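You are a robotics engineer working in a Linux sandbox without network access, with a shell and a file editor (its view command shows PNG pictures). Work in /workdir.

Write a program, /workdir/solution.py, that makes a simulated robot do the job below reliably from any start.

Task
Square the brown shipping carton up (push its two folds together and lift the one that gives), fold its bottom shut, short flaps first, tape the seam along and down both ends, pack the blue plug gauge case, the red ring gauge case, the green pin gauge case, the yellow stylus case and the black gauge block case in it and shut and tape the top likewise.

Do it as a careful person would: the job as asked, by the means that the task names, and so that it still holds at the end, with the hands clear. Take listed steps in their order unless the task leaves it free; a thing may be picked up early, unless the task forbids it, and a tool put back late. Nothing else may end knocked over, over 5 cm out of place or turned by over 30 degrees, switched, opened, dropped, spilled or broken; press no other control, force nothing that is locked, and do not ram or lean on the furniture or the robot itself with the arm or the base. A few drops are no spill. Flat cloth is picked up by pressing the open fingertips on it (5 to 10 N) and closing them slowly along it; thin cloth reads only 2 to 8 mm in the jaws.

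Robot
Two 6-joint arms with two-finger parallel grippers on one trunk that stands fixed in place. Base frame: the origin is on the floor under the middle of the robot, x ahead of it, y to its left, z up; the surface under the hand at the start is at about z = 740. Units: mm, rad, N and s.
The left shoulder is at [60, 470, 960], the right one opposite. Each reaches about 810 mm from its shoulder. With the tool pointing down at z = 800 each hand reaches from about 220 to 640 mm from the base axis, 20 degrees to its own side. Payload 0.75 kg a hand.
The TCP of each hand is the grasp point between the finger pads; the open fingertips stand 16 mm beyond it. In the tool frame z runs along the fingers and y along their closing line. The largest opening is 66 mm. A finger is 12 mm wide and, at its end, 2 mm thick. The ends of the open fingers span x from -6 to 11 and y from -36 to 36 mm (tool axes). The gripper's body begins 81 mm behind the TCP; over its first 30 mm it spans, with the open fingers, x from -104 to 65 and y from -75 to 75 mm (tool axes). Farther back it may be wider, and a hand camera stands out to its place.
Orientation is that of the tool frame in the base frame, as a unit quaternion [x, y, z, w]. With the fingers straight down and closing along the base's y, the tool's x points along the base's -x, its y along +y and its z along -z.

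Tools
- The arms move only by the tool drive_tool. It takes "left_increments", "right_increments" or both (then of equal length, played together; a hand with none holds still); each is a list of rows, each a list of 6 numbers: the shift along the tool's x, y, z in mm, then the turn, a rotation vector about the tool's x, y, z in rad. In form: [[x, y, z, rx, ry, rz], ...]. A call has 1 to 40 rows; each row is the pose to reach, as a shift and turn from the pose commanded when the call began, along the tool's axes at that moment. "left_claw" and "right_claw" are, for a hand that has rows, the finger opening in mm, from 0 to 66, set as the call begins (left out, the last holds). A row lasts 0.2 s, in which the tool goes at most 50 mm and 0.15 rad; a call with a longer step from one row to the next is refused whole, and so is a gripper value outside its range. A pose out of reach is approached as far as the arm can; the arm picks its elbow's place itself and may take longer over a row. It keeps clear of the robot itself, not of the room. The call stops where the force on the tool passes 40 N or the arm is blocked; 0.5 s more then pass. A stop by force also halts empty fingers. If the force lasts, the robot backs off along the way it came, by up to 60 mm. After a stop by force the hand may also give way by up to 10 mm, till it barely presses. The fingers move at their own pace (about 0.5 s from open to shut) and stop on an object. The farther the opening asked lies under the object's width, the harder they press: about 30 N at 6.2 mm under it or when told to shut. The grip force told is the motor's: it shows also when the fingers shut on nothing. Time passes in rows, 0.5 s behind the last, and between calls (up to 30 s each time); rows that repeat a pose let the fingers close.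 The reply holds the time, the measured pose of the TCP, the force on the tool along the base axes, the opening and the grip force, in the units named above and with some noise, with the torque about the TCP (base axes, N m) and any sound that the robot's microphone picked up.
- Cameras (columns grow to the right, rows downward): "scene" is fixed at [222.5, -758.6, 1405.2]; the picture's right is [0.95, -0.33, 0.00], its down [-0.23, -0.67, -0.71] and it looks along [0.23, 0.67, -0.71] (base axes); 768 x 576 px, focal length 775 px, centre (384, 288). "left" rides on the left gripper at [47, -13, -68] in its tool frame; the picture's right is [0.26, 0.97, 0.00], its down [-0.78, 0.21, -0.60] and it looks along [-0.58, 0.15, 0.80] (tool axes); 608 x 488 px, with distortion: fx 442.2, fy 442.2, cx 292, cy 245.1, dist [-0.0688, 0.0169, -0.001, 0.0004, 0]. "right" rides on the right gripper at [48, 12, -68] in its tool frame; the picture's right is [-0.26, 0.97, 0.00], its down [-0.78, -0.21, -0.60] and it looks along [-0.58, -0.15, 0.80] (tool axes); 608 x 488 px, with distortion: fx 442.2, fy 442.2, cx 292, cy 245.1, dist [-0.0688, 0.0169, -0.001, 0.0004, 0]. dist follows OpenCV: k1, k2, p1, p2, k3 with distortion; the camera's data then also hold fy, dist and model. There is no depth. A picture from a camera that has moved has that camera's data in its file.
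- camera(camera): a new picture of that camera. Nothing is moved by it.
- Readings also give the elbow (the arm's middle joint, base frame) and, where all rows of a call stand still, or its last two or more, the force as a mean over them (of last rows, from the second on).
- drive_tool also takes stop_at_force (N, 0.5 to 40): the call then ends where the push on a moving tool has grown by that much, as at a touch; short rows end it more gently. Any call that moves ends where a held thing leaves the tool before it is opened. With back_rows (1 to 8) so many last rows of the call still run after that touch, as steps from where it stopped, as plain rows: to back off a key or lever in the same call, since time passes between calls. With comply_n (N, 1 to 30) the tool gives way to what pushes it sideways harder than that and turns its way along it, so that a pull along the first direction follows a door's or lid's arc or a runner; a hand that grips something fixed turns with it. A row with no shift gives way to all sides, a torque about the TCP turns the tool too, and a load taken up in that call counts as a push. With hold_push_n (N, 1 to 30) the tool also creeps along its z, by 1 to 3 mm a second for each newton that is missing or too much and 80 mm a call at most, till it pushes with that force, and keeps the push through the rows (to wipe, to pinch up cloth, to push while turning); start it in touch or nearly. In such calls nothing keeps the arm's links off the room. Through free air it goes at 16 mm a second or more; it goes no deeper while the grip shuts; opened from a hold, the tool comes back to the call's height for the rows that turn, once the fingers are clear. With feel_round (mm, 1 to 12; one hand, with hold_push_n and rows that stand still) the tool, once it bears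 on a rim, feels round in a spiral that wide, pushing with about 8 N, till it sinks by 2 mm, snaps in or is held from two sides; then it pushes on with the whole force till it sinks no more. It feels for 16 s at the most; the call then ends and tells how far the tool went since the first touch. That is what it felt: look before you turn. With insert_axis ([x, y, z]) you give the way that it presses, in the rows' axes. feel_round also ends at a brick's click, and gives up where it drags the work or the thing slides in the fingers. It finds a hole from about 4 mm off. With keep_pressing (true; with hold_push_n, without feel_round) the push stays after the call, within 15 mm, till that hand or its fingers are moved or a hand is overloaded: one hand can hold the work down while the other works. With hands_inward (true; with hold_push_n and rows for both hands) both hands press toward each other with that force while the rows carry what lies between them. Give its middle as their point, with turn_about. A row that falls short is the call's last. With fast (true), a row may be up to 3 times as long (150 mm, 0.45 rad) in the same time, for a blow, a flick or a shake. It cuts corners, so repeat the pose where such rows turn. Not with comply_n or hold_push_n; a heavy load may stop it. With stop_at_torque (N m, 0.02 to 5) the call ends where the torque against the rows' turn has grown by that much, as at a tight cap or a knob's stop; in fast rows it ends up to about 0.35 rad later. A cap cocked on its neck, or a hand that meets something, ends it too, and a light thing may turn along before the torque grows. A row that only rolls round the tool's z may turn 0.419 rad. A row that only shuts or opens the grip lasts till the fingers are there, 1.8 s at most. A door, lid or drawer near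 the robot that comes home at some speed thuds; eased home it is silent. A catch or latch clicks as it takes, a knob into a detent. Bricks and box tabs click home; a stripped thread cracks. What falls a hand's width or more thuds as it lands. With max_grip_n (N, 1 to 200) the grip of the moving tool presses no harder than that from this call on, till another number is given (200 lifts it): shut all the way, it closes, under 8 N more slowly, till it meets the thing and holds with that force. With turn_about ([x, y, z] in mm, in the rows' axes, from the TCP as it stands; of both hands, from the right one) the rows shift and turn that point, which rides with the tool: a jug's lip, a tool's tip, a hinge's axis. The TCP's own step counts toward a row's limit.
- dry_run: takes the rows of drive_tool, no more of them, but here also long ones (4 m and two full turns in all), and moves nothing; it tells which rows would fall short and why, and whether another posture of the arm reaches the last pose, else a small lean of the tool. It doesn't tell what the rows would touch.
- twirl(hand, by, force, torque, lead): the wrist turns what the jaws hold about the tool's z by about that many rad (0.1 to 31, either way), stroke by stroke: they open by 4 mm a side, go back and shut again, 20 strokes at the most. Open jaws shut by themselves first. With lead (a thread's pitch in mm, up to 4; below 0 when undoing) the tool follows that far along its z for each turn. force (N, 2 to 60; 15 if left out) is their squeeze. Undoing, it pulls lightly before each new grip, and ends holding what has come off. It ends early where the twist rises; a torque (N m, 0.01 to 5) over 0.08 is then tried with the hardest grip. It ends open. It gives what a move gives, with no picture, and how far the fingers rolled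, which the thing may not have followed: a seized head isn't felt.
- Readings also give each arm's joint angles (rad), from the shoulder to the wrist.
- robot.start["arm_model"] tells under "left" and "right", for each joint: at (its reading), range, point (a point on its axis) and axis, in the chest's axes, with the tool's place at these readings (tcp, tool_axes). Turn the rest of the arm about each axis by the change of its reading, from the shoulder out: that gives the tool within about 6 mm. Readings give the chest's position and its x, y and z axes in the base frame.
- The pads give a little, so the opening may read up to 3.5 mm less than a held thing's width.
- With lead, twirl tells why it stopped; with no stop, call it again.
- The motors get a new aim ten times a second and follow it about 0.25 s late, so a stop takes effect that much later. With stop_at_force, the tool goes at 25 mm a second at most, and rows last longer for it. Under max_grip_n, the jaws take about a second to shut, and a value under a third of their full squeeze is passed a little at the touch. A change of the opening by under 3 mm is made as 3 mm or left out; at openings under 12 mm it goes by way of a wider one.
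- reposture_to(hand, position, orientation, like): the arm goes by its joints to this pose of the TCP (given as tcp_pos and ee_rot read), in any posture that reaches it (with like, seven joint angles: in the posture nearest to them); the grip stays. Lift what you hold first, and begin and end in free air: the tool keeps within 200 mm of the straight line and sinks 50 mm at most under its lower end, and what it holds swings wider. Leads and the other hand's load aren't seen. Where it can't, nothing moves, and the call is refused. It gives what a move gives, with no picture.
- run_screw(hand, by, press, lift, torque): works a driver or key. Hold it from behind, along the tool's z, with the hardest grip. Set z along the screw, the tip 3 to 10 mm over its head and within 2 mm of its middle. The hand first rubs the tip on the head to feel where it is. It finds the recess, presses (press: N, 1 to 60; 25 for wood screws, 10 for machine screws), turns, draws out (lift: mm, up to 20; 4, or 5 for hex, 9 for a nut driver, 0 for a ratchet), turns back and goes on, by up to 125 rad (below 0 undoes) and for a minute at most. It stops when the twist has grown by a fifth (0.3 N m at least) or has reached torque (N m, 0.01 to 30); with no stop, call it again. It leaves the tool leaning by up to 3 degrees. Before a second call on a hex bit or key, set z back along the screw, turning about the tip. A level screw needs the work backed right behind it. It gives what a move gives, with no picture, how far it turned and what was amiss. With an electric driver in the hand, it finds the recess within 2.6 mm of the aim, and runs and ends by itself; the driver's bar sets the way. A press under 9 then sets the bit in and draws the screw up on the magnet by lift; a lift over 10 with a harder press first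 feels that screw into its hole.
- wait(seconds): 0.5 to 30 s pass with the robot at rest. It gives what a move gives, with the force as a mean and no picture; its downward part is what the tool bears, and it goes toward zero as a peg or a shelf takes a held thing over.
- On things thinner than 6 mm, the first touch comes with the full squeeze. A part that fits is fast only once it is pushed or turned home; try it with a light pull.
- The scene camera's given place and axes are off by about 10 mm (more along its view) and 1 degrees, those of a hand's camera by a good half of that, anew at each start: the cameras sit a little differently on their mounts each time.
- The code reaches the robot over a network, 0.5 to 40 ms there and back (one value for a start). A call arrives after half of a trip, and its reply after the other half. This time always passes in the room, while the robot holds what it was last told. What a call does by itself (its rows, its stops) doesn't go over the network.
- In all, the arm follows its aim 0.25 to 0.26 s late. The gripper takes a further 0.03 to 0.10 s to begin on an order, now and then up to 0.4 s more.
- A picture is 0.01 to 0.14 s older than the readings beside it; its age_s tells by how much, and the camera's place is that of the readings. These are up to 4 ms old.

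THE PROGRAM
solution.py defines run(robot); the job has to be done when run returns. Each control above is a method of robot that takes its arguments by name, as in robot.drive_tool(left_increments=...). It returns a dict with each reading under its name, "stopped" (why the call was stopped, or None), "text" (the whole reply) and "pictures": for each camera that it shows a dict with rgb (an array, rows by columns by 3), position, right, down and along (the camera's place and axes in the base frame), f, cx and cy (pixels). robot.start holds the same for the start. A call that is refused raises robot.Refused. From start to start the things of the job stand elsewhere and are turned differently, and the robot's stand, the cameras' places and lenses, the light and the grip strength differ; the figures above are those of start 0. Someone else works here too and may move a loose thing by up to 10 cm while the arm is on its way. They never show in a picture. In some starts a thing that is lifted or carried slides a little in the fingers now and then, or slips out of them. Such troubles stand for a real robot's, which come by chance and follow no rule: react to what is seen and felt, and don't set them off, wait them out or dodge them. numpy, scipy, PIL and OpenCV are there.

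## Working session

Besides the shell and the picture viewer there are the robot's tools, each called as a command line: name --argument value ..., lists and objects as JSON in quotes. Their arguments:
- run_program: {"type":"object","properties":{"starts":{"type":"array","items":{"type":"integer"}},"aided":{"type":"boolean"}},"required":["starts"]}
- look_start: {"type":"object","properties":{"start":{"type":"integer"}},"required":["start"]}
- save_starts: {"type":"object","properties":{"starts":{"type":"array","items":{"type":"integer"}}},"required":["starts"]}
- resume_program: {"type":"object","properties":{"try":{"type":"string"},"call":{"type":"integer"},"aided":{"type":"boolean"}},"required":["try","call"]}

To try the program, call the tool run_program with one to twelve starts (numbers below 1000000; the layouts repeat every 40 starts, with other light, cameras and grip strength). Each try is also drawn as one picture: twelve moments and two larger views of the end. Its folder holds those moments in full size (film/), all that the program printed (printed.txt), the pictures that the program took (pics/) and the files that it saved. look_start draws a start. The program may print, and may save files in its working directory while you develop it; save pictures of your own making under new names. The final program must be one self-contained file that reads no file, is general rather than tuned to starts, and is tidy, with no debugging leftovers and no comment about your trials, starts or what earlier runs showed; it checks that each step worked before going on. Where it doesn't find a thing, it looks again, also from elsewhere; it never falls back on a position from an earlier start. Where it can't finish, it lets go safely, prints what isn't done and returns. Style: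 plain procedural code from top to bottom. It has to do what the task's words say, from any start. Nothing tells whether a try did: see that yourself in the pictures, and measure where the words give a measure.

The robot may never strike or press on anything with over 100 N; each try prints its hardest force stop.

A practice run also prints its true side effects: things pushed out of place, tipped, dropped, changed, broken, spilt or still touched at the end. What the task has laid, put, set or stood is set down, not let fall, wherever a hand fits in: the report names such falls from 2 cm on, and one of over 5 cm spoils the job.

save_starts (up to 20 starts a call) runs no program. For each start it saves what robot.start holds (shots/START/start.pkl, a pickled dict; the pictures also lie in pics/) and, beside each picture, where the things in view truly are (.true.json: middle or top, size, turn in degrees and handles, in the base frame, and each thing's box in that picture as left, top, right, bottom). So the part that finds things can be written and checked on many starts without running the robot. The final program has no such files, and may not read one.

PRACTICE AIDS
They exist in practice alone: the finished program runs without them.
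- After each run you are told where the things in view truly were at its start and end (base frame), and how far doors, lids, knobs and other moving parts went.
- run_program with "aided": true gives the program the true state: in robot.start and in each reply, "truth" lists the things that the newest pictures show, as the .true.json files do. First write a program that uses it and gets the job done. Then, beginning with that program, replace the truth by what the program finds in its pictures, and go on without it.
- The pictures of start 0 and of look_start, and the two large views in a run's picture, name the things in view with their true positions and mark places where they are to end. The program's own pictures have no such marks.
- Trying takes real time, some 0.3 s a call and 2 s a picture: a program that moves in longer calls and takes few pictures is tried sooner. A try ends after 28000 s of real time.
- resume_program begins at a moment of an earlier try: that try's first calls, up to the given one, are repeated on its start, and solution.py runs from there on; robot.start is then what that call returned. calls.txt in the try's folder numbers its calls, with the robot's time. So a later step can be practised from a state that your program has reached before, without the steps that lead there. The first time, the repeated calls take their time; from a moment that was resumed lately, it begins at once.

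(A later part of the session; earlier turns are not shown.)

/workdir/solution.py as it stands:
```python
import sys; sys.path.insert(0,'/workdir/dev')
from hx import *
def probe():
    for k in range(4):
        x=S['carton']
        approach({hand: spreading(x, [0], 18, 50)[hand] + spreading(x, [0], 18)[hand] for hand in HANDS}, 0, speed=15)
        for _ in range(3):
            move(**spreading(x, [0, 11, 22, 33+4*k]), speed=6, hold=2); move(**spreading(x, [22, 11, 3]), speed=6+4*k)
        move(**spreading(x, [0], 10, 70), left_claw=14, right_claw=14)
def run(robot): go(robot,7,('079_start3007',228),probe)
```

```bash
cd /workdir; cut -c1-190 runs/081_start3007/trace.txt; cut -c1-100 tmp/mock_a.txt
```

```text
=== step 7 spread call 228 t=618 real 1
#231 approach<spread l[353 -148 907] e[-2 0 -2] F[2 -3 2] w0 r[476 -137 908] e[-1 1 -1] F[1 0 2] w0   | BBF=90 FBF=90 LBF=90 LW=88 M[419 -184 793] y-1 t0,-90 
#232 spread l[314 -142 902] e[13 4 3] F[10 -8 0] w0 r[527 -135 901] e[-5 5 3] F[-12 -3 2] w0   | BBF=90 BTF=-26 FBF=90 FTF=-31 LBF=90 LW=88 M[422 -180 793] y-1 t0,-90 
#233 spread l[333 -146 907] e[0 1 -2] F[-6 9 0] w0 r[499 -139 907] e[0 -1 -2] F[9 5 0] w0   | BBF=90 BTF=-11 FBF=90 FTF=-14 LBF=90 LW=88 M[421 -182 793] y-1 t0,-90 
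#234 spread l[346 -147 976] e[-1 0 -3] F[-8 10 -2] w14 r[485 -138 978] e[0 0 -1] F[0 0 -4] w14   | BBF=90 BTF=-11 FBF=90 FTF=-14 LBF=90 LW=88 M[418 -184 793] y-2 t0,-90 
   . 238 locate bottom [416 -181] [1 89 -12 0 -10 4] q0.60 | BBF=90 BTF=-11 FTF=-14 LW=88 RBF=94 M[418 -184 793] y-2 t-0,-90
   . 238 locate bottom [416 -181] [1 89 -12 0 -10 4] q0.60 | BBF=90 BTF=-11 FTF=-14 LW=88 RBF=94 M[418 -184 793] y-2 t-0,-90
   . 238 locate bottom [416 -181] [1 89 -12 0 -10 4] q0.60 | BBF=90 BTF=-11 FTF=-14 LW=88 RBF=94 M[418 -184 793] y-2 t-0,-90
   . 238 locate bottom [416 -181] [1 89 -12 0 -10 4] q0.60 | BBF=90 BTF=-11 FTF=-14 LW=88 RBF=94 M[418 -184 793] y-2 t-0,-90
   . 238 locate bottom [416 -181] [1 89 -12 0 -10 4] q0.60 | BBF=90 BTF=-11 FTF=-14 LW=88 RBF=94 M[418 -184 793] y-2 t-0,-90
   . 238 locate bottom [416 -181] [1 89 -12 0 -10 4] q0.60 | BBF=90 BTF=-11 FTF=-14 LW=88 RBF=94 M[418 -184 793] y-2 t-0,-90
   . 238 locate bottom [416 -181] [1 89 -12 0 -10 4] q0.60 | BBF=90 BTF=-11 FTF=-14 LW=88 RBF=94 M[418 -184 793] y-2 t-0,-90
   . 242 locate bottom [414 -183] [-1 89 -9 0 -11 4] q0.57 | BTF=-11 FTF=-14 LBF=90 LW=88 RBF=94 M[418 -184 793] y-2 t-0,-90
   . 242 locate bottom [414 -183] [-1 89 -9 0 -11 4] q0.57 | BTF=-11 FTF=-14 LBF=90 LW=88 RBF=94 M[418 -184 793] y-2 t-0,-90
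   . 242 locate bottom [414 -183] [-1 89 -9 0 -11 4] q0.57 | BTF=-11 FTF=-14 LBF=90 LW=88 RBF=94 M[418 -184 793] y-2 t-0,-90
   . 242 locate bottom [414 -183] [-1 89 -9 0 -11 4] q0.57 | BTF=-11 FTF=-14 LBF=90 LW=88 RBF=94 M[418 -184 793] y-2 t-0,-90
   . 242 locate bottom [414 -183] [-1 89 -9 0 -11 4] q0.57 | BTF=-11 FTF=-14 LBF=90 LW=88 RBF=94 M[418 -184 793] y-2 t-0,-90
   . 242 locate bottom [414 -183] [-1 89 -9 0 -11 4] q0.57 | BTF=-11 FTF=-14 LBF=90 LW=88 RBF=94 M[418 -184 793] y-2 t-0,-90
   . 242 locate bottom [414 -183] [-1 89 -9 0 -11 4] q0.57 | BTF=-11 FTF=-14 LBF=90 LW=88 RBF=94 M[418 -184 793] y-2 t-0,-90
   . 246 locate bottom [417 -182] [1 89 -12 -1 -11 4] q0.53 | BBF=90 BTF=-11 FTF=-14 LBF=90 LW=88 RBF=94 M[418 -184 793] y-2 t-0,-90
   . 246 locate bottom [417 -182] [1 89 -12 -1 -11 4] q0.53 | BBF=90 BTF=-11 FTF=-14 LBF=90 LW=88 RBF=94 M[418 -184 793] y-2 t-0,-90
   . 246 locate bottom [417 -182] [1 89 -12 -1 -11 4] q0.53 | BBF=90 BTF=-11 FTF=-14 LBF=90 LW=88 RBF=94 M[418 -184 793] y-2 t-0,-90
   . 246 locate bottom [417 -182] [1 89 -11 -1 -11 4] q0.53 | BBF=90 BTF=-11 FTF=-14 LBF=90 LW=88 RBF=94 M[418 -184 793] y-2 t-0,-90
   . 246 locate bottom [417 -182] [1 89 -12 -1 -11 4] q0.54 | BBF=90 BTF=-11 FTF=-14 LBF=90 LW=88 RBF=94 M[418 -184 793] y-2 t-0,-90
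   . 246 locate bottom [417 -182] [1 89 -12 -1 -11 4] q0.54 | BBF=90 BTF=-11 FTF=-14 LBF=90 LW=88 RBF=94 M[418 -184 793] y-2 t-0,-90
   . 246 locate bottom [417 -182] [1 89 -12 -1 -11 4] q0.54 | BBF=90 BTF=-11 FTF=-14 LBF=90 LW=88 RBF=94 M[418 -184 793] y-2 t-0,-90
  !!  Trouble('the carton is not to be seen') ['spread:564', 'locate:78']
#248 draw_back<recover r[217 -331 1031] e[-1 0 -1] F[-2 0 -1] w66   | BBF=90 BTF=-11 FTF=-14 LBF=90 LW=88 RBF=94 M[418 -184 793] y-2 t-0,-90 
#249 draw_back<recover r[212 -353 1225] e[0 0 -1] F[-2 1 -5] w66   | BBF=90 BTF=-11 FBF=90 FTF=-14 LBF=90 LW=88 RBF=94 M[418 -184 793] y-2 t-0,-90 
#251 draw_back<recover l[488 50 1037] e[1 -1 0] F[6 -4 4] w66   | BBF=90 BTF=-11 FBF=90 FTF=-14 LBF=90 LW=88 RBF=94 M[418 -184 793] y-2 t-0,-90 
#252 draw_back<recover l[480 73 1122] e[2 1 0] F[-6 6 -4] w66   | BTF=-11 FTF=-14 LBF=90 LW=88 M[418 -184 793] y-2 t-0,-90 
#254 draw_back<recover r[211 -354 1227] e[0 0 0] F[-1 2 -1] w66   | BTF=-11 FTF=-14 LBF=90 LW=88 M[418 -184 793] y-2 t-0,-90 
#255 draw_back<recover r[209 -364 1287] e[0 0 -2] F[-2 0 -6] w66   | BTF=-11 FTF=-14 LBF=90 LW=88 M[418 -184 793] y-2 t-0,-90 
#257 draw_back<recover l[483 70 1103] e[-1 1 2] F[-6 5 -5] w66   | BTF=-11 FTF=-14 LBF=90 LW=88 M[418 -184 793] y-2 t-0,-90 
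#258 draw_back<recover l[483 70 1104] e[-1 1 3] F[-5 5 -4] w66   | BTF=-11 FTF=-14 LBF=90 LW=88 M[418 -184 793] y-2 t-0,-90 
   . 264 locate bottom [411 -176] [-1 89 -10 5 -15 0] q0.72 | BTF=-11 FTF=-14 LBF=90 LW=88 RBF=94 M[418 -184 793] y-2 t-0,-90
#267 approach<spread l[350 -140 907] e[0 0 -2] F[1 -2 2] w0 r[472 -127 908] e[-1 0 -1] F[1 0 3] w0   | BBF=90 BTF=-11 FBF=90 FTF=-14 LBF=90 LW=88 RBF=94 M[418 -184 793] y-2 t-0,-90 
#268 spread l[308 -137 902] e[11 2 4] F[9 -9 0] w0 r[523 -123 901] e[-4 5 3] F[-9 -3 3] w0   | BBF=90 BTF=-26 FBF=90 FTF=-33 LBF=90 LW=88 RBF=94 M[416 -180 793] y-1 t-0,-90 
#269 spread l[329 -139 906] e[0 1 -3] F[-4 7 1] w0 r[494 -127 907] e[-1 1 -2] F[8 4 -1] w0   | BBF=90 BTF=-12 FBF=90 FTF=-16 LBF=90 LW=88 RBF=94 M[415 -181 793] y-1 t-0,-90 
#270 spread l[343 -140 977] e[0 0 -2] F[-6 9 -2] w14 r[480 -127 977] e[0 0 -2] F[1 -1 -3] w14   | BBF=90 BTF=-12 FBF=90 FTF=-16 LBF=90 LW=88 RBF=94 M[414 -180 793] y-0 t-0,-90 
   . 274 locate bottom [412 -175] [2 91 -13 1 -11 3] q0.60 | BBF=90 BTF=-12 FTF=-16 LW=88 RBF=94 M[414 -180 793] y-0 t-0,-90
   . 274 locate bottom [412 -175] [2 91 -13 1 -11 3] q0.60 | BBF=90 BTF=-12 FTF=-16 LW=88 RBF=94 M[414 -180 793] y-0 t-0,-90
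   . 274 locate bottom [412 -175] [2 91 -13 1 -11 3] q0.60 | BBF=90 BTF=-12 FTF=-16 LW=88 RBF=94 M[414 -180 793] y-0 t-0,-90
   . 274 locate bottom [411 -175] [2 91 -12 1 -12 3] q0.60 | BBF=90 BTF=-12 FTF=-16 LW=88 RBF=94 M[414 -180 793] y-0 t-0,-90
   . 274 locate bottom [411 -175] [2 91 -12 1 -12 3] q0.60 | BBF=90 BTF=-12 FTF=-16 LW=88 RBF=94 M[414 -180 793] y-0 t-0,-90
   . 274 locate bottom [411 -175] [2 91 -12 1 -12 3] q0.60 | BBF=90 BTF=-12 FTF=-16 LW=88 RBF=94 M[414 -180 793] y-0 t-0,-90
   . 274 locate bottom [411 -175] [2 91 -12 1 -12 3] q0.60 | BBF=90 BTF=-12 FTF=-16 LW=88 RBF=94 M[414 -180 793] y-0 t-0,-90
   . 278 locate bottom [410 -177] [1 91 -10 0 -13 4] q0.59 | BTF=-12 FTF=-16 LBF=90 LW=88 RBF=94 M[414 -180 793] y-0 t-0,-90
   . 278 locate bottom [410 -177] [1 91 -10 0 -13 4] q0.59 | BTF=-12 FTF=-16 LBF=90 LW=88 RBF=94 M[414 -180 793] y-0 t-0,-90
   . 278 locate bottom [410 -177] [1 91 -10 0 -13 4] q0.59 | BTF=-12 FTF=-16 LBF=90 LW=88 RBF=94 M[414 -180 793] y-0 t-0,-90
   . 278 locate bottom [410 -177] [1 91 -10 0 -13 4] q0.59 | BTF=-12 FTF=-16 LBF=90 LW=88 RBF=94 M[414 -180 793] y-0 t-0,-90
   . 278 locate bottom [410 -177] [1 91 -10 0 -13 4] q0.59 | BTF=-12 FTF=-16 LBF=90 LW=88 RBF=94 M[414 -180 793] y-0 t-0,-90
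   . 278 locate bottom [410 -177] [1 91 -10 0 -13 4] q0.59 | BTF=-12 FTF=-16 LBF=90 LW=88 RBF=94 M[414 -180 793] y-0 t-0,-90
   . 278 locate bottom [410 -177] [1 91 -10 0 -13 4] q0.59 | BTF=-12 FTF=-16 LBF=90 LW=88 RBF=94 M[414 -180 793] y-0 t-0,-90
   . 282 locate bottom [410 -177] [1 91 -11 0 -13 4] q0.58 | BBF=90 BTF=-12 FTF=-16 LBF=90 LW=88 RBF=94 M[414 -180 793] y-0 t0,-90
   . 282 locate bottom [411 -177] [1 91 -11 0 -13 4] q0.61 | BBF=90 BTF=-12 FTF=-16 LBF=90 LW=88 RBF=94 M[414 -180 793] y-0 t0,-90
=== end call 282 t=751 real 165
#285 approach l[347 -143 906] e[-2 0 -3] F[1 -2 2] w0 r[470 -125 908] e[-1 0 -1] F[1 1 2] w0   | BBF=90 BTF=-12 FBF=90 FTF=-16 LBF=90 LW=88 RBF=94 M[414 -180 793] y-0 t-0,-90 
#286  l[305 -141 902] e[10 3 3] F[7 -4 -1] w0 r[520 -120 901] e[-5 5 2] F[-12 -4 2] w0   | BBF=90 BTF=-26 FBF=90 FTF=-34 LBF=90 LW=88 RBF=94 M[413 -178 793] y0 t-0,-90 
#287  l[327 -142 906] e[0 1 -3] F[-5 8 0] w0 r[492 -125 906] e[0 0 -2] F[8 4 0] w0   | BBF=90 BTF=-12 FBF=90 FTF=-16 LBF=90 LW=88 RBF=94 M[413 -179 793] y0 t-0,-90 
#288  l[305 -141 902] e[10 2 4] F[10 -9 0] w0 r[521 -120 900] e[-4 5 2] F[-12 -4 3] w0   | BBF=90 BTF=-25 FBF=90 FTF=-35 LBF=90 LW=88 RBF=94 M[412 -177 793] y0 t-0,-90 
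#289  l[327 -143 907] e[0 0 -2] F[-2 3 1] w0 r[491 -125 906] e[-1 0 -3] F[8 5 0] w0   | BBF=90 BTF=-12 FBF=90 FTF=-17 LBF=90 LW=88 RBF=94 M[413 -179 793] y1 t0,-90 
#290  l[305 -141 902] e[10 2 4] F[8 -8 1] w0 r[521 -121 900] e[-4 4 2] F[-12 -4 2] w0   | BBF=90 BTF=-25 FBF=90 FTF=-36 LBF=90 LW=88 RBF=94 M[412 -177 793] y1 t-0,-90 
#291  l[327 -143 906] e[-1 0 -3] F[-6 8 -1] w0 r[492 -125 906] e[-1 0 -3] F[8 4 -1] w0   | BBF=90 BTF=-12 FBF=90 FTF=-18 LBF=90 LW=88 RBF=94 M[413 -178 793] y1 t-0,-90 
#292  l[341 -143 979] e[0 0 0] F[-7 9 -2] w14 r[479 -126 976] e[0 0 -3] F[0 0 -4] w14   | BBF=90 BTF=-12 FBF=90 FTF=-17 LBF=90 LW=88 RBF=94 M[411 -177 793] y1 t-0,-90 
#295 approach l[350 -143 906] e[1 0 -3] F[1 -3 2] w0 r[470 -126 908] e[-1 0 -1] F[1 0 3] w0   | BBF=90 BTF=-12 FBF=90 FTF=-17 LBF=90 LW=88 RBF=94 M[411 -177 793] y1 t-0,-90 
#296  l[301 -141 901] e[10 3 5] F[9 -9 1] w0 r[525 -121 899] e[-3 4 3] F[-12 -5 3] w0   | BBF=90 BTF=-27 FBF=90 FTF=-40 LBF=90 LW=88 RBF=94 M[411 -176 793] y1 t-0,-90 
#297  l[326 -143 906] e[-1 0 -3] F[-5 9 -1] w0 r[492 -125 906] e[0 0 -3] F[8 4 -1] w0   | BBF=90 BTF=-12 FBF=90 FTF=-19 LBF=90 LW=88 RBF=94 M[412 -177 793] y2 t0,-90 
#298  l[302 -142 901] e[10 2 5] F[8 -9 1] w0 r[525 -121 898] e[-3 4 3] F[-12 -5 3] w0   | BBF=90 BTF=-26 FBF=90 FTF=-41 LBF=90 LW=88 RBF=94 M[411 -176 793] y1 t0,-90 
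#299  l[327 -143 907] e[-1 0 -2] F[-5 8 0] w0 r[492 -126 906] e[-1 -1 -3] F[9 5 0] w0   | BBF=90 BTF=-12 FBF=90 FTF=-20 LBF=90 LW=88 RBF=94 M[411 -177 793] y1 t-0,-90 
#300  l[301 -142 901] e[9 2 6] F[9 -9 0] w0 r[525 -121 899] e[-4 4 3] F[-11 -4 3] w0   | BBF=90 BTF=-27 FBF=90 FTF=-41 LBF=90 LW=88 RBF=94 M[410 -176 793] y1 t0,-90 
#301  l[326 -144 907] e[-1 -1 -2] F[-4 6 0] w0 r[492 -125 906] e[-1 0 -3] F[9 5 0] w0   | BBF=90 BTF=-13 FBF=90 FTF=-20 LBF=90 LW=88 RBF=94 M[410 -176 793] y1 t0,-90 
#302  l[342 -143 981] e[1 0 2] F[-6 9 -2] w14 r[478 -125 977] e[-1 0 -2] F[0 -1 -3] w14   | BBF=90 BTF=-13 FBF=90 FTF=-20 LBF=90 LW=88 RBF=94 M[410 -176 793] y1 t0,-90 
#305 approach l[349 -142 907] e[0 1 -2] F[0 -2 2] w0 r[469 -124 908] e[-2 1 -1] F[1 1 4] w0   | BBF=90 BTF=-13 FBF=90 FTF=-20 LBF=90 LW=88 RBF=94 M[410 -176 793] y1 t0,-90 
#306  l[298 -142 899] e[10 2 6] F[8 -8 2] w0 r[529 -121 896] e[-3 4 4] F[-12 -5 3] w0   | BBF=90 BTF=-29 FBF=90 FTF=-45 LBF=90 LW=88 RBF=94 M[410 -176 793] y1 t0,-90 
#307  l[326 -142 906] e[-1 1 -3] F[-6 8 -1] w0 r[492 -125 906] e[-1 0 -3] F[9 5 0] w0   | BBF=90 BTF=-13 FBF=90 FTF=-22 LBF=90 LW=88 RBF=94 M[410 -176 793] y1 t0,-90 
#308  l[297 -141 899] e[9 3 6] F[8 -9 1] w0 r[530 -121 896] e[-3 3 3] F[-10 -3 3] w0   | BBF=90 BTF=-29 FBF=90 FTF=-46 LBF=90 LW=88 RBF=94 M[408 -175 793] y1 t0,-90 
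#309  l[327 -142 906] e[0 1 -3] F[-6 8 0] w0 r[492 -125 907] e[-1 1 -2] F[7 4 0] w0   | BBF=90 BTF=-14 FBF=90 FTF=-23 LBF=90 LW=88 RBF=94 M[408 -176 793] y1 t0,-90 
#310  l[298 -142 899] e[10 2 6] F[8 -7 1] w0 r[529 -122 896] e[-3 3 3] F[-10 -5 3] w0   | BBF=90 BTF=-28 FBF=90 FTF=-46 LBF=90 LW=88 RBF=94 M[408 -176 793] y1 t0,-90 
#311  l[326 -143 907] e[-1 1 -2] F[-5 7 0] w0 r[491 -126 906] e[-1 0 -3] F[9 5 -1] w0   | BBF=90 BTF=-14 FBF=90 FTF=-24 LBF=90 LW=88 RBF=94 M[408 -176 793] y1 t0,-90 
#312  l[341 -142 982] e[0 1 3] F[-6 10 -2] w14 r[478 -126 977] e[0 0 -2] F[0 0 -3] w14   | BBF=90 BTF=-14 FBF=90 FTF=-24 LBF=90 LW=88 RBF=94 M[408 -176 793] y1 t0,-90 
#315 approach l[349 -143 907] e[-1 0 -2] F[1 -1 2] w0 r[469 -126 908] e[-1 0 -1] F[1 1 3] w0   | BBF=90 BTF=-14 FBF=90 FTF=-24 LBF=90 LW=88 RBF=94 M[408 -176 793] y1 t0,-90 
#316  l[294 -143 898] e[10 1 8] F[8 -9 2] w0 r[533 -122 893] e[-3 3 3] F[-12 -4 2] w0   | BBF=90 BTF=-31 FBF=90 FTF=-50 LBF=90 LW=88 RBF=94 M[408 -176 793] y1 t0,-90 
#317  l[327 -142 906] e[-1 1 -3] F[-5 8 0] w0 r[492 -125 907] e[0 0 -2] F[8 5 -1] w0   | BBF=90 BTF=-14 FBF=90 FTF=-25 LBF=90 LW=88 RBF=94 M[408 -176 793] y1 t-0,-90 
#318  l[294 -143 897] e[10 1 7] F[8 -9 0] w0 r[533 -122 893] e[-3 3 3] F[-10 -4 3] w0   | BBF=90 BTF=-31 FBF=90 FTF=-50 LBF=90 LW=88 RBF=94 M[407 -176 793] y1 t-0,-90 
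#319  l[327 -142 906] e[-1 1 -3] F[-6 8 0] w0 r[492 -125 906] e[0 0 -3] F[9 4 0] w0   | BBF=90 BTF=-14 FBF=90 FTF=-26 LBF=90 LW=88 RBF=94 M[407 -176 793] y0 t0,-90 
#320  l[293 -143 897] e[9 1 7] F[8 -7 1] w0 r[532 -121 892] e[-4 3 2] F[-11 -4 3] w0   | BBF=90 BTF=-31 FBF=90 FTF=-50 LBF=90 LW=88 RBF=94 M[406 -175 793] y0 t0,-90 
#321  l[326 -142 906] e[-1 1 -3] F[-5 9 -1] w0 r[492 -125 907] e[0 0 -2] F[8 4 0] w0   | BBF=90 BTF=-15 FBF=90 FTF=-26 LBF=90 LW=88 RBF=94 M[406 -175 792] y0 t0,-90 
#322  l[341 -142 980] e[0 1 1] F[-7 10 -2] w14 r[478 -126 977] e[0 -1 -2] F[1 0 -4] w14   | BBF=90 BTF=-15 FBF=90 FTF=-26 LBF=90 LW=88 RBF=94 M[406 -175 792] y0 t0,-90 
0 ok T1041 cpu51 | gun room 27; gun room 28; plan [15 -40] 0 0 11; plan [0 0] 0 0 11; stand at [385 
1 ok T1146 cpu14 | gun room 33; gun room 22; plan [-90 -60] 0 0 13; plan [0 0] 0 0 13; stand at [400
2 ok T1207 cpu21 | gun room 24; gun room 21; plan [-105 -60] 24 0 13; plan [0 0] 0 0 13; stand at [4
3 ok T1119 cpu14 | gun room 15; gun room 18; plan [-75 -20] 0 0 11; plan [0 0] 0 0 11; stand at [385
4 ok T1139 cpu17 | gun room 26; gun room 22; plan [0 0] 0 0 5; stand at [385 -165] 0; gun room 22; a
5 ok T1131 cpu10 | gun room 10; gun room 15; plan [-60 -40] 0 0 10; plan [0 0] 0 0 10; stand at [385
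6 ok T1065 cpu9 | gun room 23; gun room 26; plan [0 0] 0 0 10; stand at [385 -165] 0; gun room 26; a
7 ok T1091 cpu9 | gun room 21; gun room 25; plan [-75 -20] 0 0 11; plan [0 0] 0 0 11; stand at [400 
8 ok T1169 cpu13 | gun room 21; gun room 20; plan [0 -10] 0 0 10; plan [0 0] 0 0 10; stand at [355 -
9 ok T1164 cpu12 | gun room 31; gun room 25; plan [-60 -30] 0 8 13; plan [0 0] 0 8 13; stand at [385
10 ok T1017 cpu41 | gun room 18; gun room 28; plan [0 0] 0 0 10; stand at [370 -195] 3; gun room 28;
11 ok T1037 cpu8 | gun room 19; gun room 20; plan [0 0] 0 0 8; stand at [385 -165] 0; gun room 20; a
12 ok T1122 cpu10 | gun room 23; gun room 23; plan [-75 -30] 0 0 11; plan [0 0] 0 0 11; stand at [38
13 ok T1093 cpu17 | gun room 34; gun room 31; plan [-30 0] 24 8 6; plan [0 0] 0 8 6; stand at [385 -
14 ok T1121 cpu11 | gun room 21; gun room 24; plan [0 0] 0 0 2; stand at [385 -165] 0; gun room 24; 
15 ok T1056 cpu10 | gun room 20; gun room 26; plan [-15 0] 12 8 8; plan [0 0] 0 8 8; stand at [340 -
16 ok T1132 cpu17 | gun room 25; gun room 27; plan [-60 -20] 12 0 9; plan [0 0] 0 0 9; stand at [385
17 ok T1048 cpu8 | gun room 19; gun room 19; plan [0 -20] 0 0 2; plan [0 0] 0 0 2; stand at [385 -16
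18 ok T1101 cpu28 | gun room 34; gun room 35; plan [-105 -30] 12 8 11; plan [0 0] 0 8 3; stand at [3
19 ok T1091 cpu15 | gun room 17; gun room 20; plan [0 0] 0 0 4; stand at [385 -165] 0; gun room 20; 
```

```bash
cd /workdir; cat tmp/mock_a.txt | tail -50; pgrep -af mock; wc -l dev/*.py; cat build.py
```

```text
0 ok T1041 cpu51 | gun room 27; gun room 28; plan [15 -40] 0 0 11; plan [0 0] 0 0 11; stand at [385 -165] 0; gun room 28; az95 el32 m-3; az95 el32 m-3; gun room 28; aside [0 -120]; gun room 28; az95 el31 m24; az95 el31 m23; gun room 28; gun room 28; gun room 27
1 ok T1146 cpu14 | gun room 33; gun room 22; plan [-90 -60] 0 0 13; plan [0 0] 0 0 13; stand at [400 -145] 0; gun room 22; az120 el32 m-9; az95 el19 m-8; gun room 24; aside [0 0]; gun room 24; az95 el31 m18; az95 el31 m18; gun room 24; gun room 24; gun room 33
2 ok T1207 cpu21 | gun room 24; gun room 21; plan [-105 -60] 24 0 13; plan [0 0] 0 0 13; stand at [400 -100] 0; gun room 21; az95 el19 m-10; az95 el19 m-10; gun room 21; aside [0 -30]; gun room 21; az120 el32 m18; az95 el32 m18; gun room 21; gun room 21; gun room 10
3 ok T1119 cpu14 | gun room 15; gun room 18; plan [-75 -20] 0 0 11; plan [0 0] 0 0 11; stand at [385 -165] 0; gun room 18; az95 el19 m-10; az95 el19 m-10; gun room 18; aside [0 -60]; gun room 18; az95 el31 m19; az95 el31 m19; gun room 18; gun room 18; gun room 15
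4 ok T1139 cpu17 | gun room 26; gun room 22; plan [0 0] 0 0 5; stand at [385 -165] 0; gun room 22; az95 el19 m-10; az95 el19 m-10; gun room 25; aside [0 -90]; gun room 25; az95 el31 m19; az95 el31 m19; gun room 22; gun room 22; gun room 26
5 ok T1131 cpu10 | gun room 10; gun room 15; plan [-60 -40] 0 0 10; plan [0 0] 0 0 10; stand at [385 -165] 0; gun room 15; az95 el19 m-11; az95 el19 m-12; gun room 15; aside [0 0]; gun room 15; az95 el32 m18; az95 el31 m18; gun room 15; gun room 15; gun room 10
6 ok T1065 cpu9 | gun room 23; gun room 26; plan [0 0] 0 0 10; stand at [385 -165] 0; gun room 26; az96 el32 m-4; az95 el19 m-5; gun room 26; aside [0 0]; gun room 26; az95 el31 m24; az95 el31 m23; gun room 26; gun room 26; gun room 23
7 ok T1091 cpu9 | gun room 21; gun room 25; plan [-75 -20] 0 0 11; plan [0 0] 0 0 11; stand at [400 -180] 0; gun room 25; az95 el19 m-10; az95 el19 m-10; gun room 25; aside [0 0]; gun room 25; az95 el19 m16; az95 el19 m16; gun room 25; gun room 25; gun room 21
8 ok T1169 cpu13 | gun room 21; gun room 20; plan [0 -10] 0 0 10; plan [0 0] 0 0 10; stand at [355 -73] 19; gun room 20; az71 el19 m2; az95 el32 m1; gun room 20; aside [0 0]; gun room 20; az95 el31 m25; az95 el31 m25; gun room 20; gun room 20; gun room 21
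9 ok T1164 cpu12 | gun room 31; gun room 25; plan [-60 -30] 0 8 13; plan [0 0] 0 8 13; stand at [385 -152] 0; gun room 25; az95 el19 m-12; az95 el32 m-12; gun room 25; aside [0 -30]; gun room 25; az95 el31 m17; az95 el31 m17; gun room 25; gun room 25; gun room 31
10 ok T1017 cpu41 | gun room 18; gun room 28; plan [0 0] 0 0 10; stand at [370 -195] 3; gun room 28; az95 el19 m-5; az95 el19 m-4; gun room 28; aside [0 -120]; gun room 28; az95 el19 m21; az95 el31 m21; gun room 28; gun room 28; gun room 18
11 ok T1037 cpu8 | gun room 19; gun room 20; plan [0 0] 0 0 8; stand at [385 -165] 0; gun room 20; az96 el32 m-1; az95 el32 m-2; gun room 20; aside [0 0]; gun room 20; az95 el31 m25; az95 el31 m25; gun room 20; gun room 20; gun room 19
12 ok T1122 cpu10 | gun room 23; gun room 23; plan [-75 -30] 0 0 11; plan [0 0] 0 0 11; stand at [385 -165] 0; gun room 23; az95 el19 m-10; az95 el32 m-10; gun room 25; aside [0 -60]; gun room 25; az95 el31 m18; az95 el31 m18; gun room 25; gun room 25; gun room 23
13 ok T1093 cpu17 | gun room 34; gun room 31; plan [-30 0] 24 8 6; plan [0 0] 0 8 6; stand at [385 -165] 0; gun room 31; az95 el19 m-11; az95 el19 m-10; gun room 31; aside [0 -90]; gun room 31; az95 el32 m18; az95 el32 m18; gun room 29; gun room 29; gun room 34
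14 ok T1121 cpu11 | gun room 21; gun room 24; plan [0 0] 0 0 2; stand at [385 -165] 0; gun room 24; az95 el19 m-7; az95 el19 m-7; gun room 24; aside [0 -60]; gun room 24; az95 el31 m22; az95 el31 m21; gun room 24; gun room 24; gun room 21
15 ok T1056 cpu10 | gun room 20; gun room 26; plan [-15 0] 12 8 8; plan [0 0] 0 8 8; stand at [340 -210] 0; gun room 26; az95 el19 m-15; az95 el19 m-16; gun room 26; aside [0 -30]; gun room 26; az95 el19 m15; az95 el19 m15; gun room 26; gun room 26; gun room 20
16 ok T1132 cpu17 | gun room 25; gun room 27; plan [-60 -20] 12 0 9; plan [0 0] 0 0 9; stand at [385 -165] 0; gun room 27; az95 el19 m-11; az95 el19 m-11; gun room 27; aside [0 -90]; gun room 27; az95 el31 m19; az95 el31 m19; gun room 29; gun room 29; gun room 25
17 ok T1048 cpu8 | gun room 19; gun room 19; plan [0 -20] 0 0 2; plan [0 0] 0 0 2; stand at [385 -165] 0; gun room 19; az96 el32 m-5; az95 el32 m-5; gun room 19; aside [0 0]; gun room 19; az95 el31 m21; az95 el31 m21; gun room 19; gun room 19; gun room 19
18 ok T1101 cpu28 | gun room 34; gun room 35; plan [-105 -30] 12 8 11; plan [0 0] 0 8 3; stand at [385 -180] 0; gun room 35; az95 el19 m-13; az95 el19 m-12; gun room 37; aside [0 -120]; gun room 37; az95 el31 m17; az95 el31 m17; gun room 35; gun room 35; gun room 34
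19 ok T1091 cpu15 | gun room 17; gun room 20; plan [0 0] 0 0 4; stand at [385 -165] 0; gun room 20; az95 el32 m-8; az95 el19 m-8; gun room 20; aside [0 0]; gun room 20; az95 el31 m19; az95 el31 m19; gun room 20; gun room 20; gun room 17
   108 dev/aid.py
    19 dev/cam.py
     6 dev/head.py
   121 dev/hx.py
   859 dev/job.py
    47 dev/kin.py
   141 dev/lib.py
   355 dev/mo.py
    22 dev/off.py
   423 dev/see.py
   332 dev/ways.py
  2433 total
"""joins the development modules into the one file"""
import re,sys
text='\n'.join(open(f'/workdir/dev/{m}.py').read() for m in('mo','see','ways','job'))
lines=[l for l in text.split('\n') if not re.match(r"\s*(dbg\(|dbg_carton\(|dbg_gun\(|S\['dbg'\] =)",l)]
imports=sorted({l for l in lines if re.match(r'(import|from) ',l) and not l.endswith('import *')},key=lambda l:(l.split()[1]!='contextlib',l.startswith('from'),l))
body='\n'.join(l for l in lines if not re.match(r'(import|from) ',l)).strip('\n')
body=re.sub(r'\n{4,}','\n\n\n',body)
head='''"""Squares up a carton, folds and tapes its bottom, packs five gauge cases, and folds and tapes its top.

The parts, in this order: the arms (model, motion, free ways); seeing (calibration, colours, fitting shapes);
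the ways of the hands for each piece of the work and the room they need; the steps of the job.
Lengths are in mm. The figures x of a thing are its place (x, y) on the table and its turn.
"""
'''
out=head+imports[0]+'\n\n'+'\n'.join(imports[1:])+'\n\n'+body+'\n'
assert 'dbg' not in out
open(sys.argv[1] if len(sys.argv)>1 else '/workdir/solution.py','w').write(out); compile(out,'s','exec')
```

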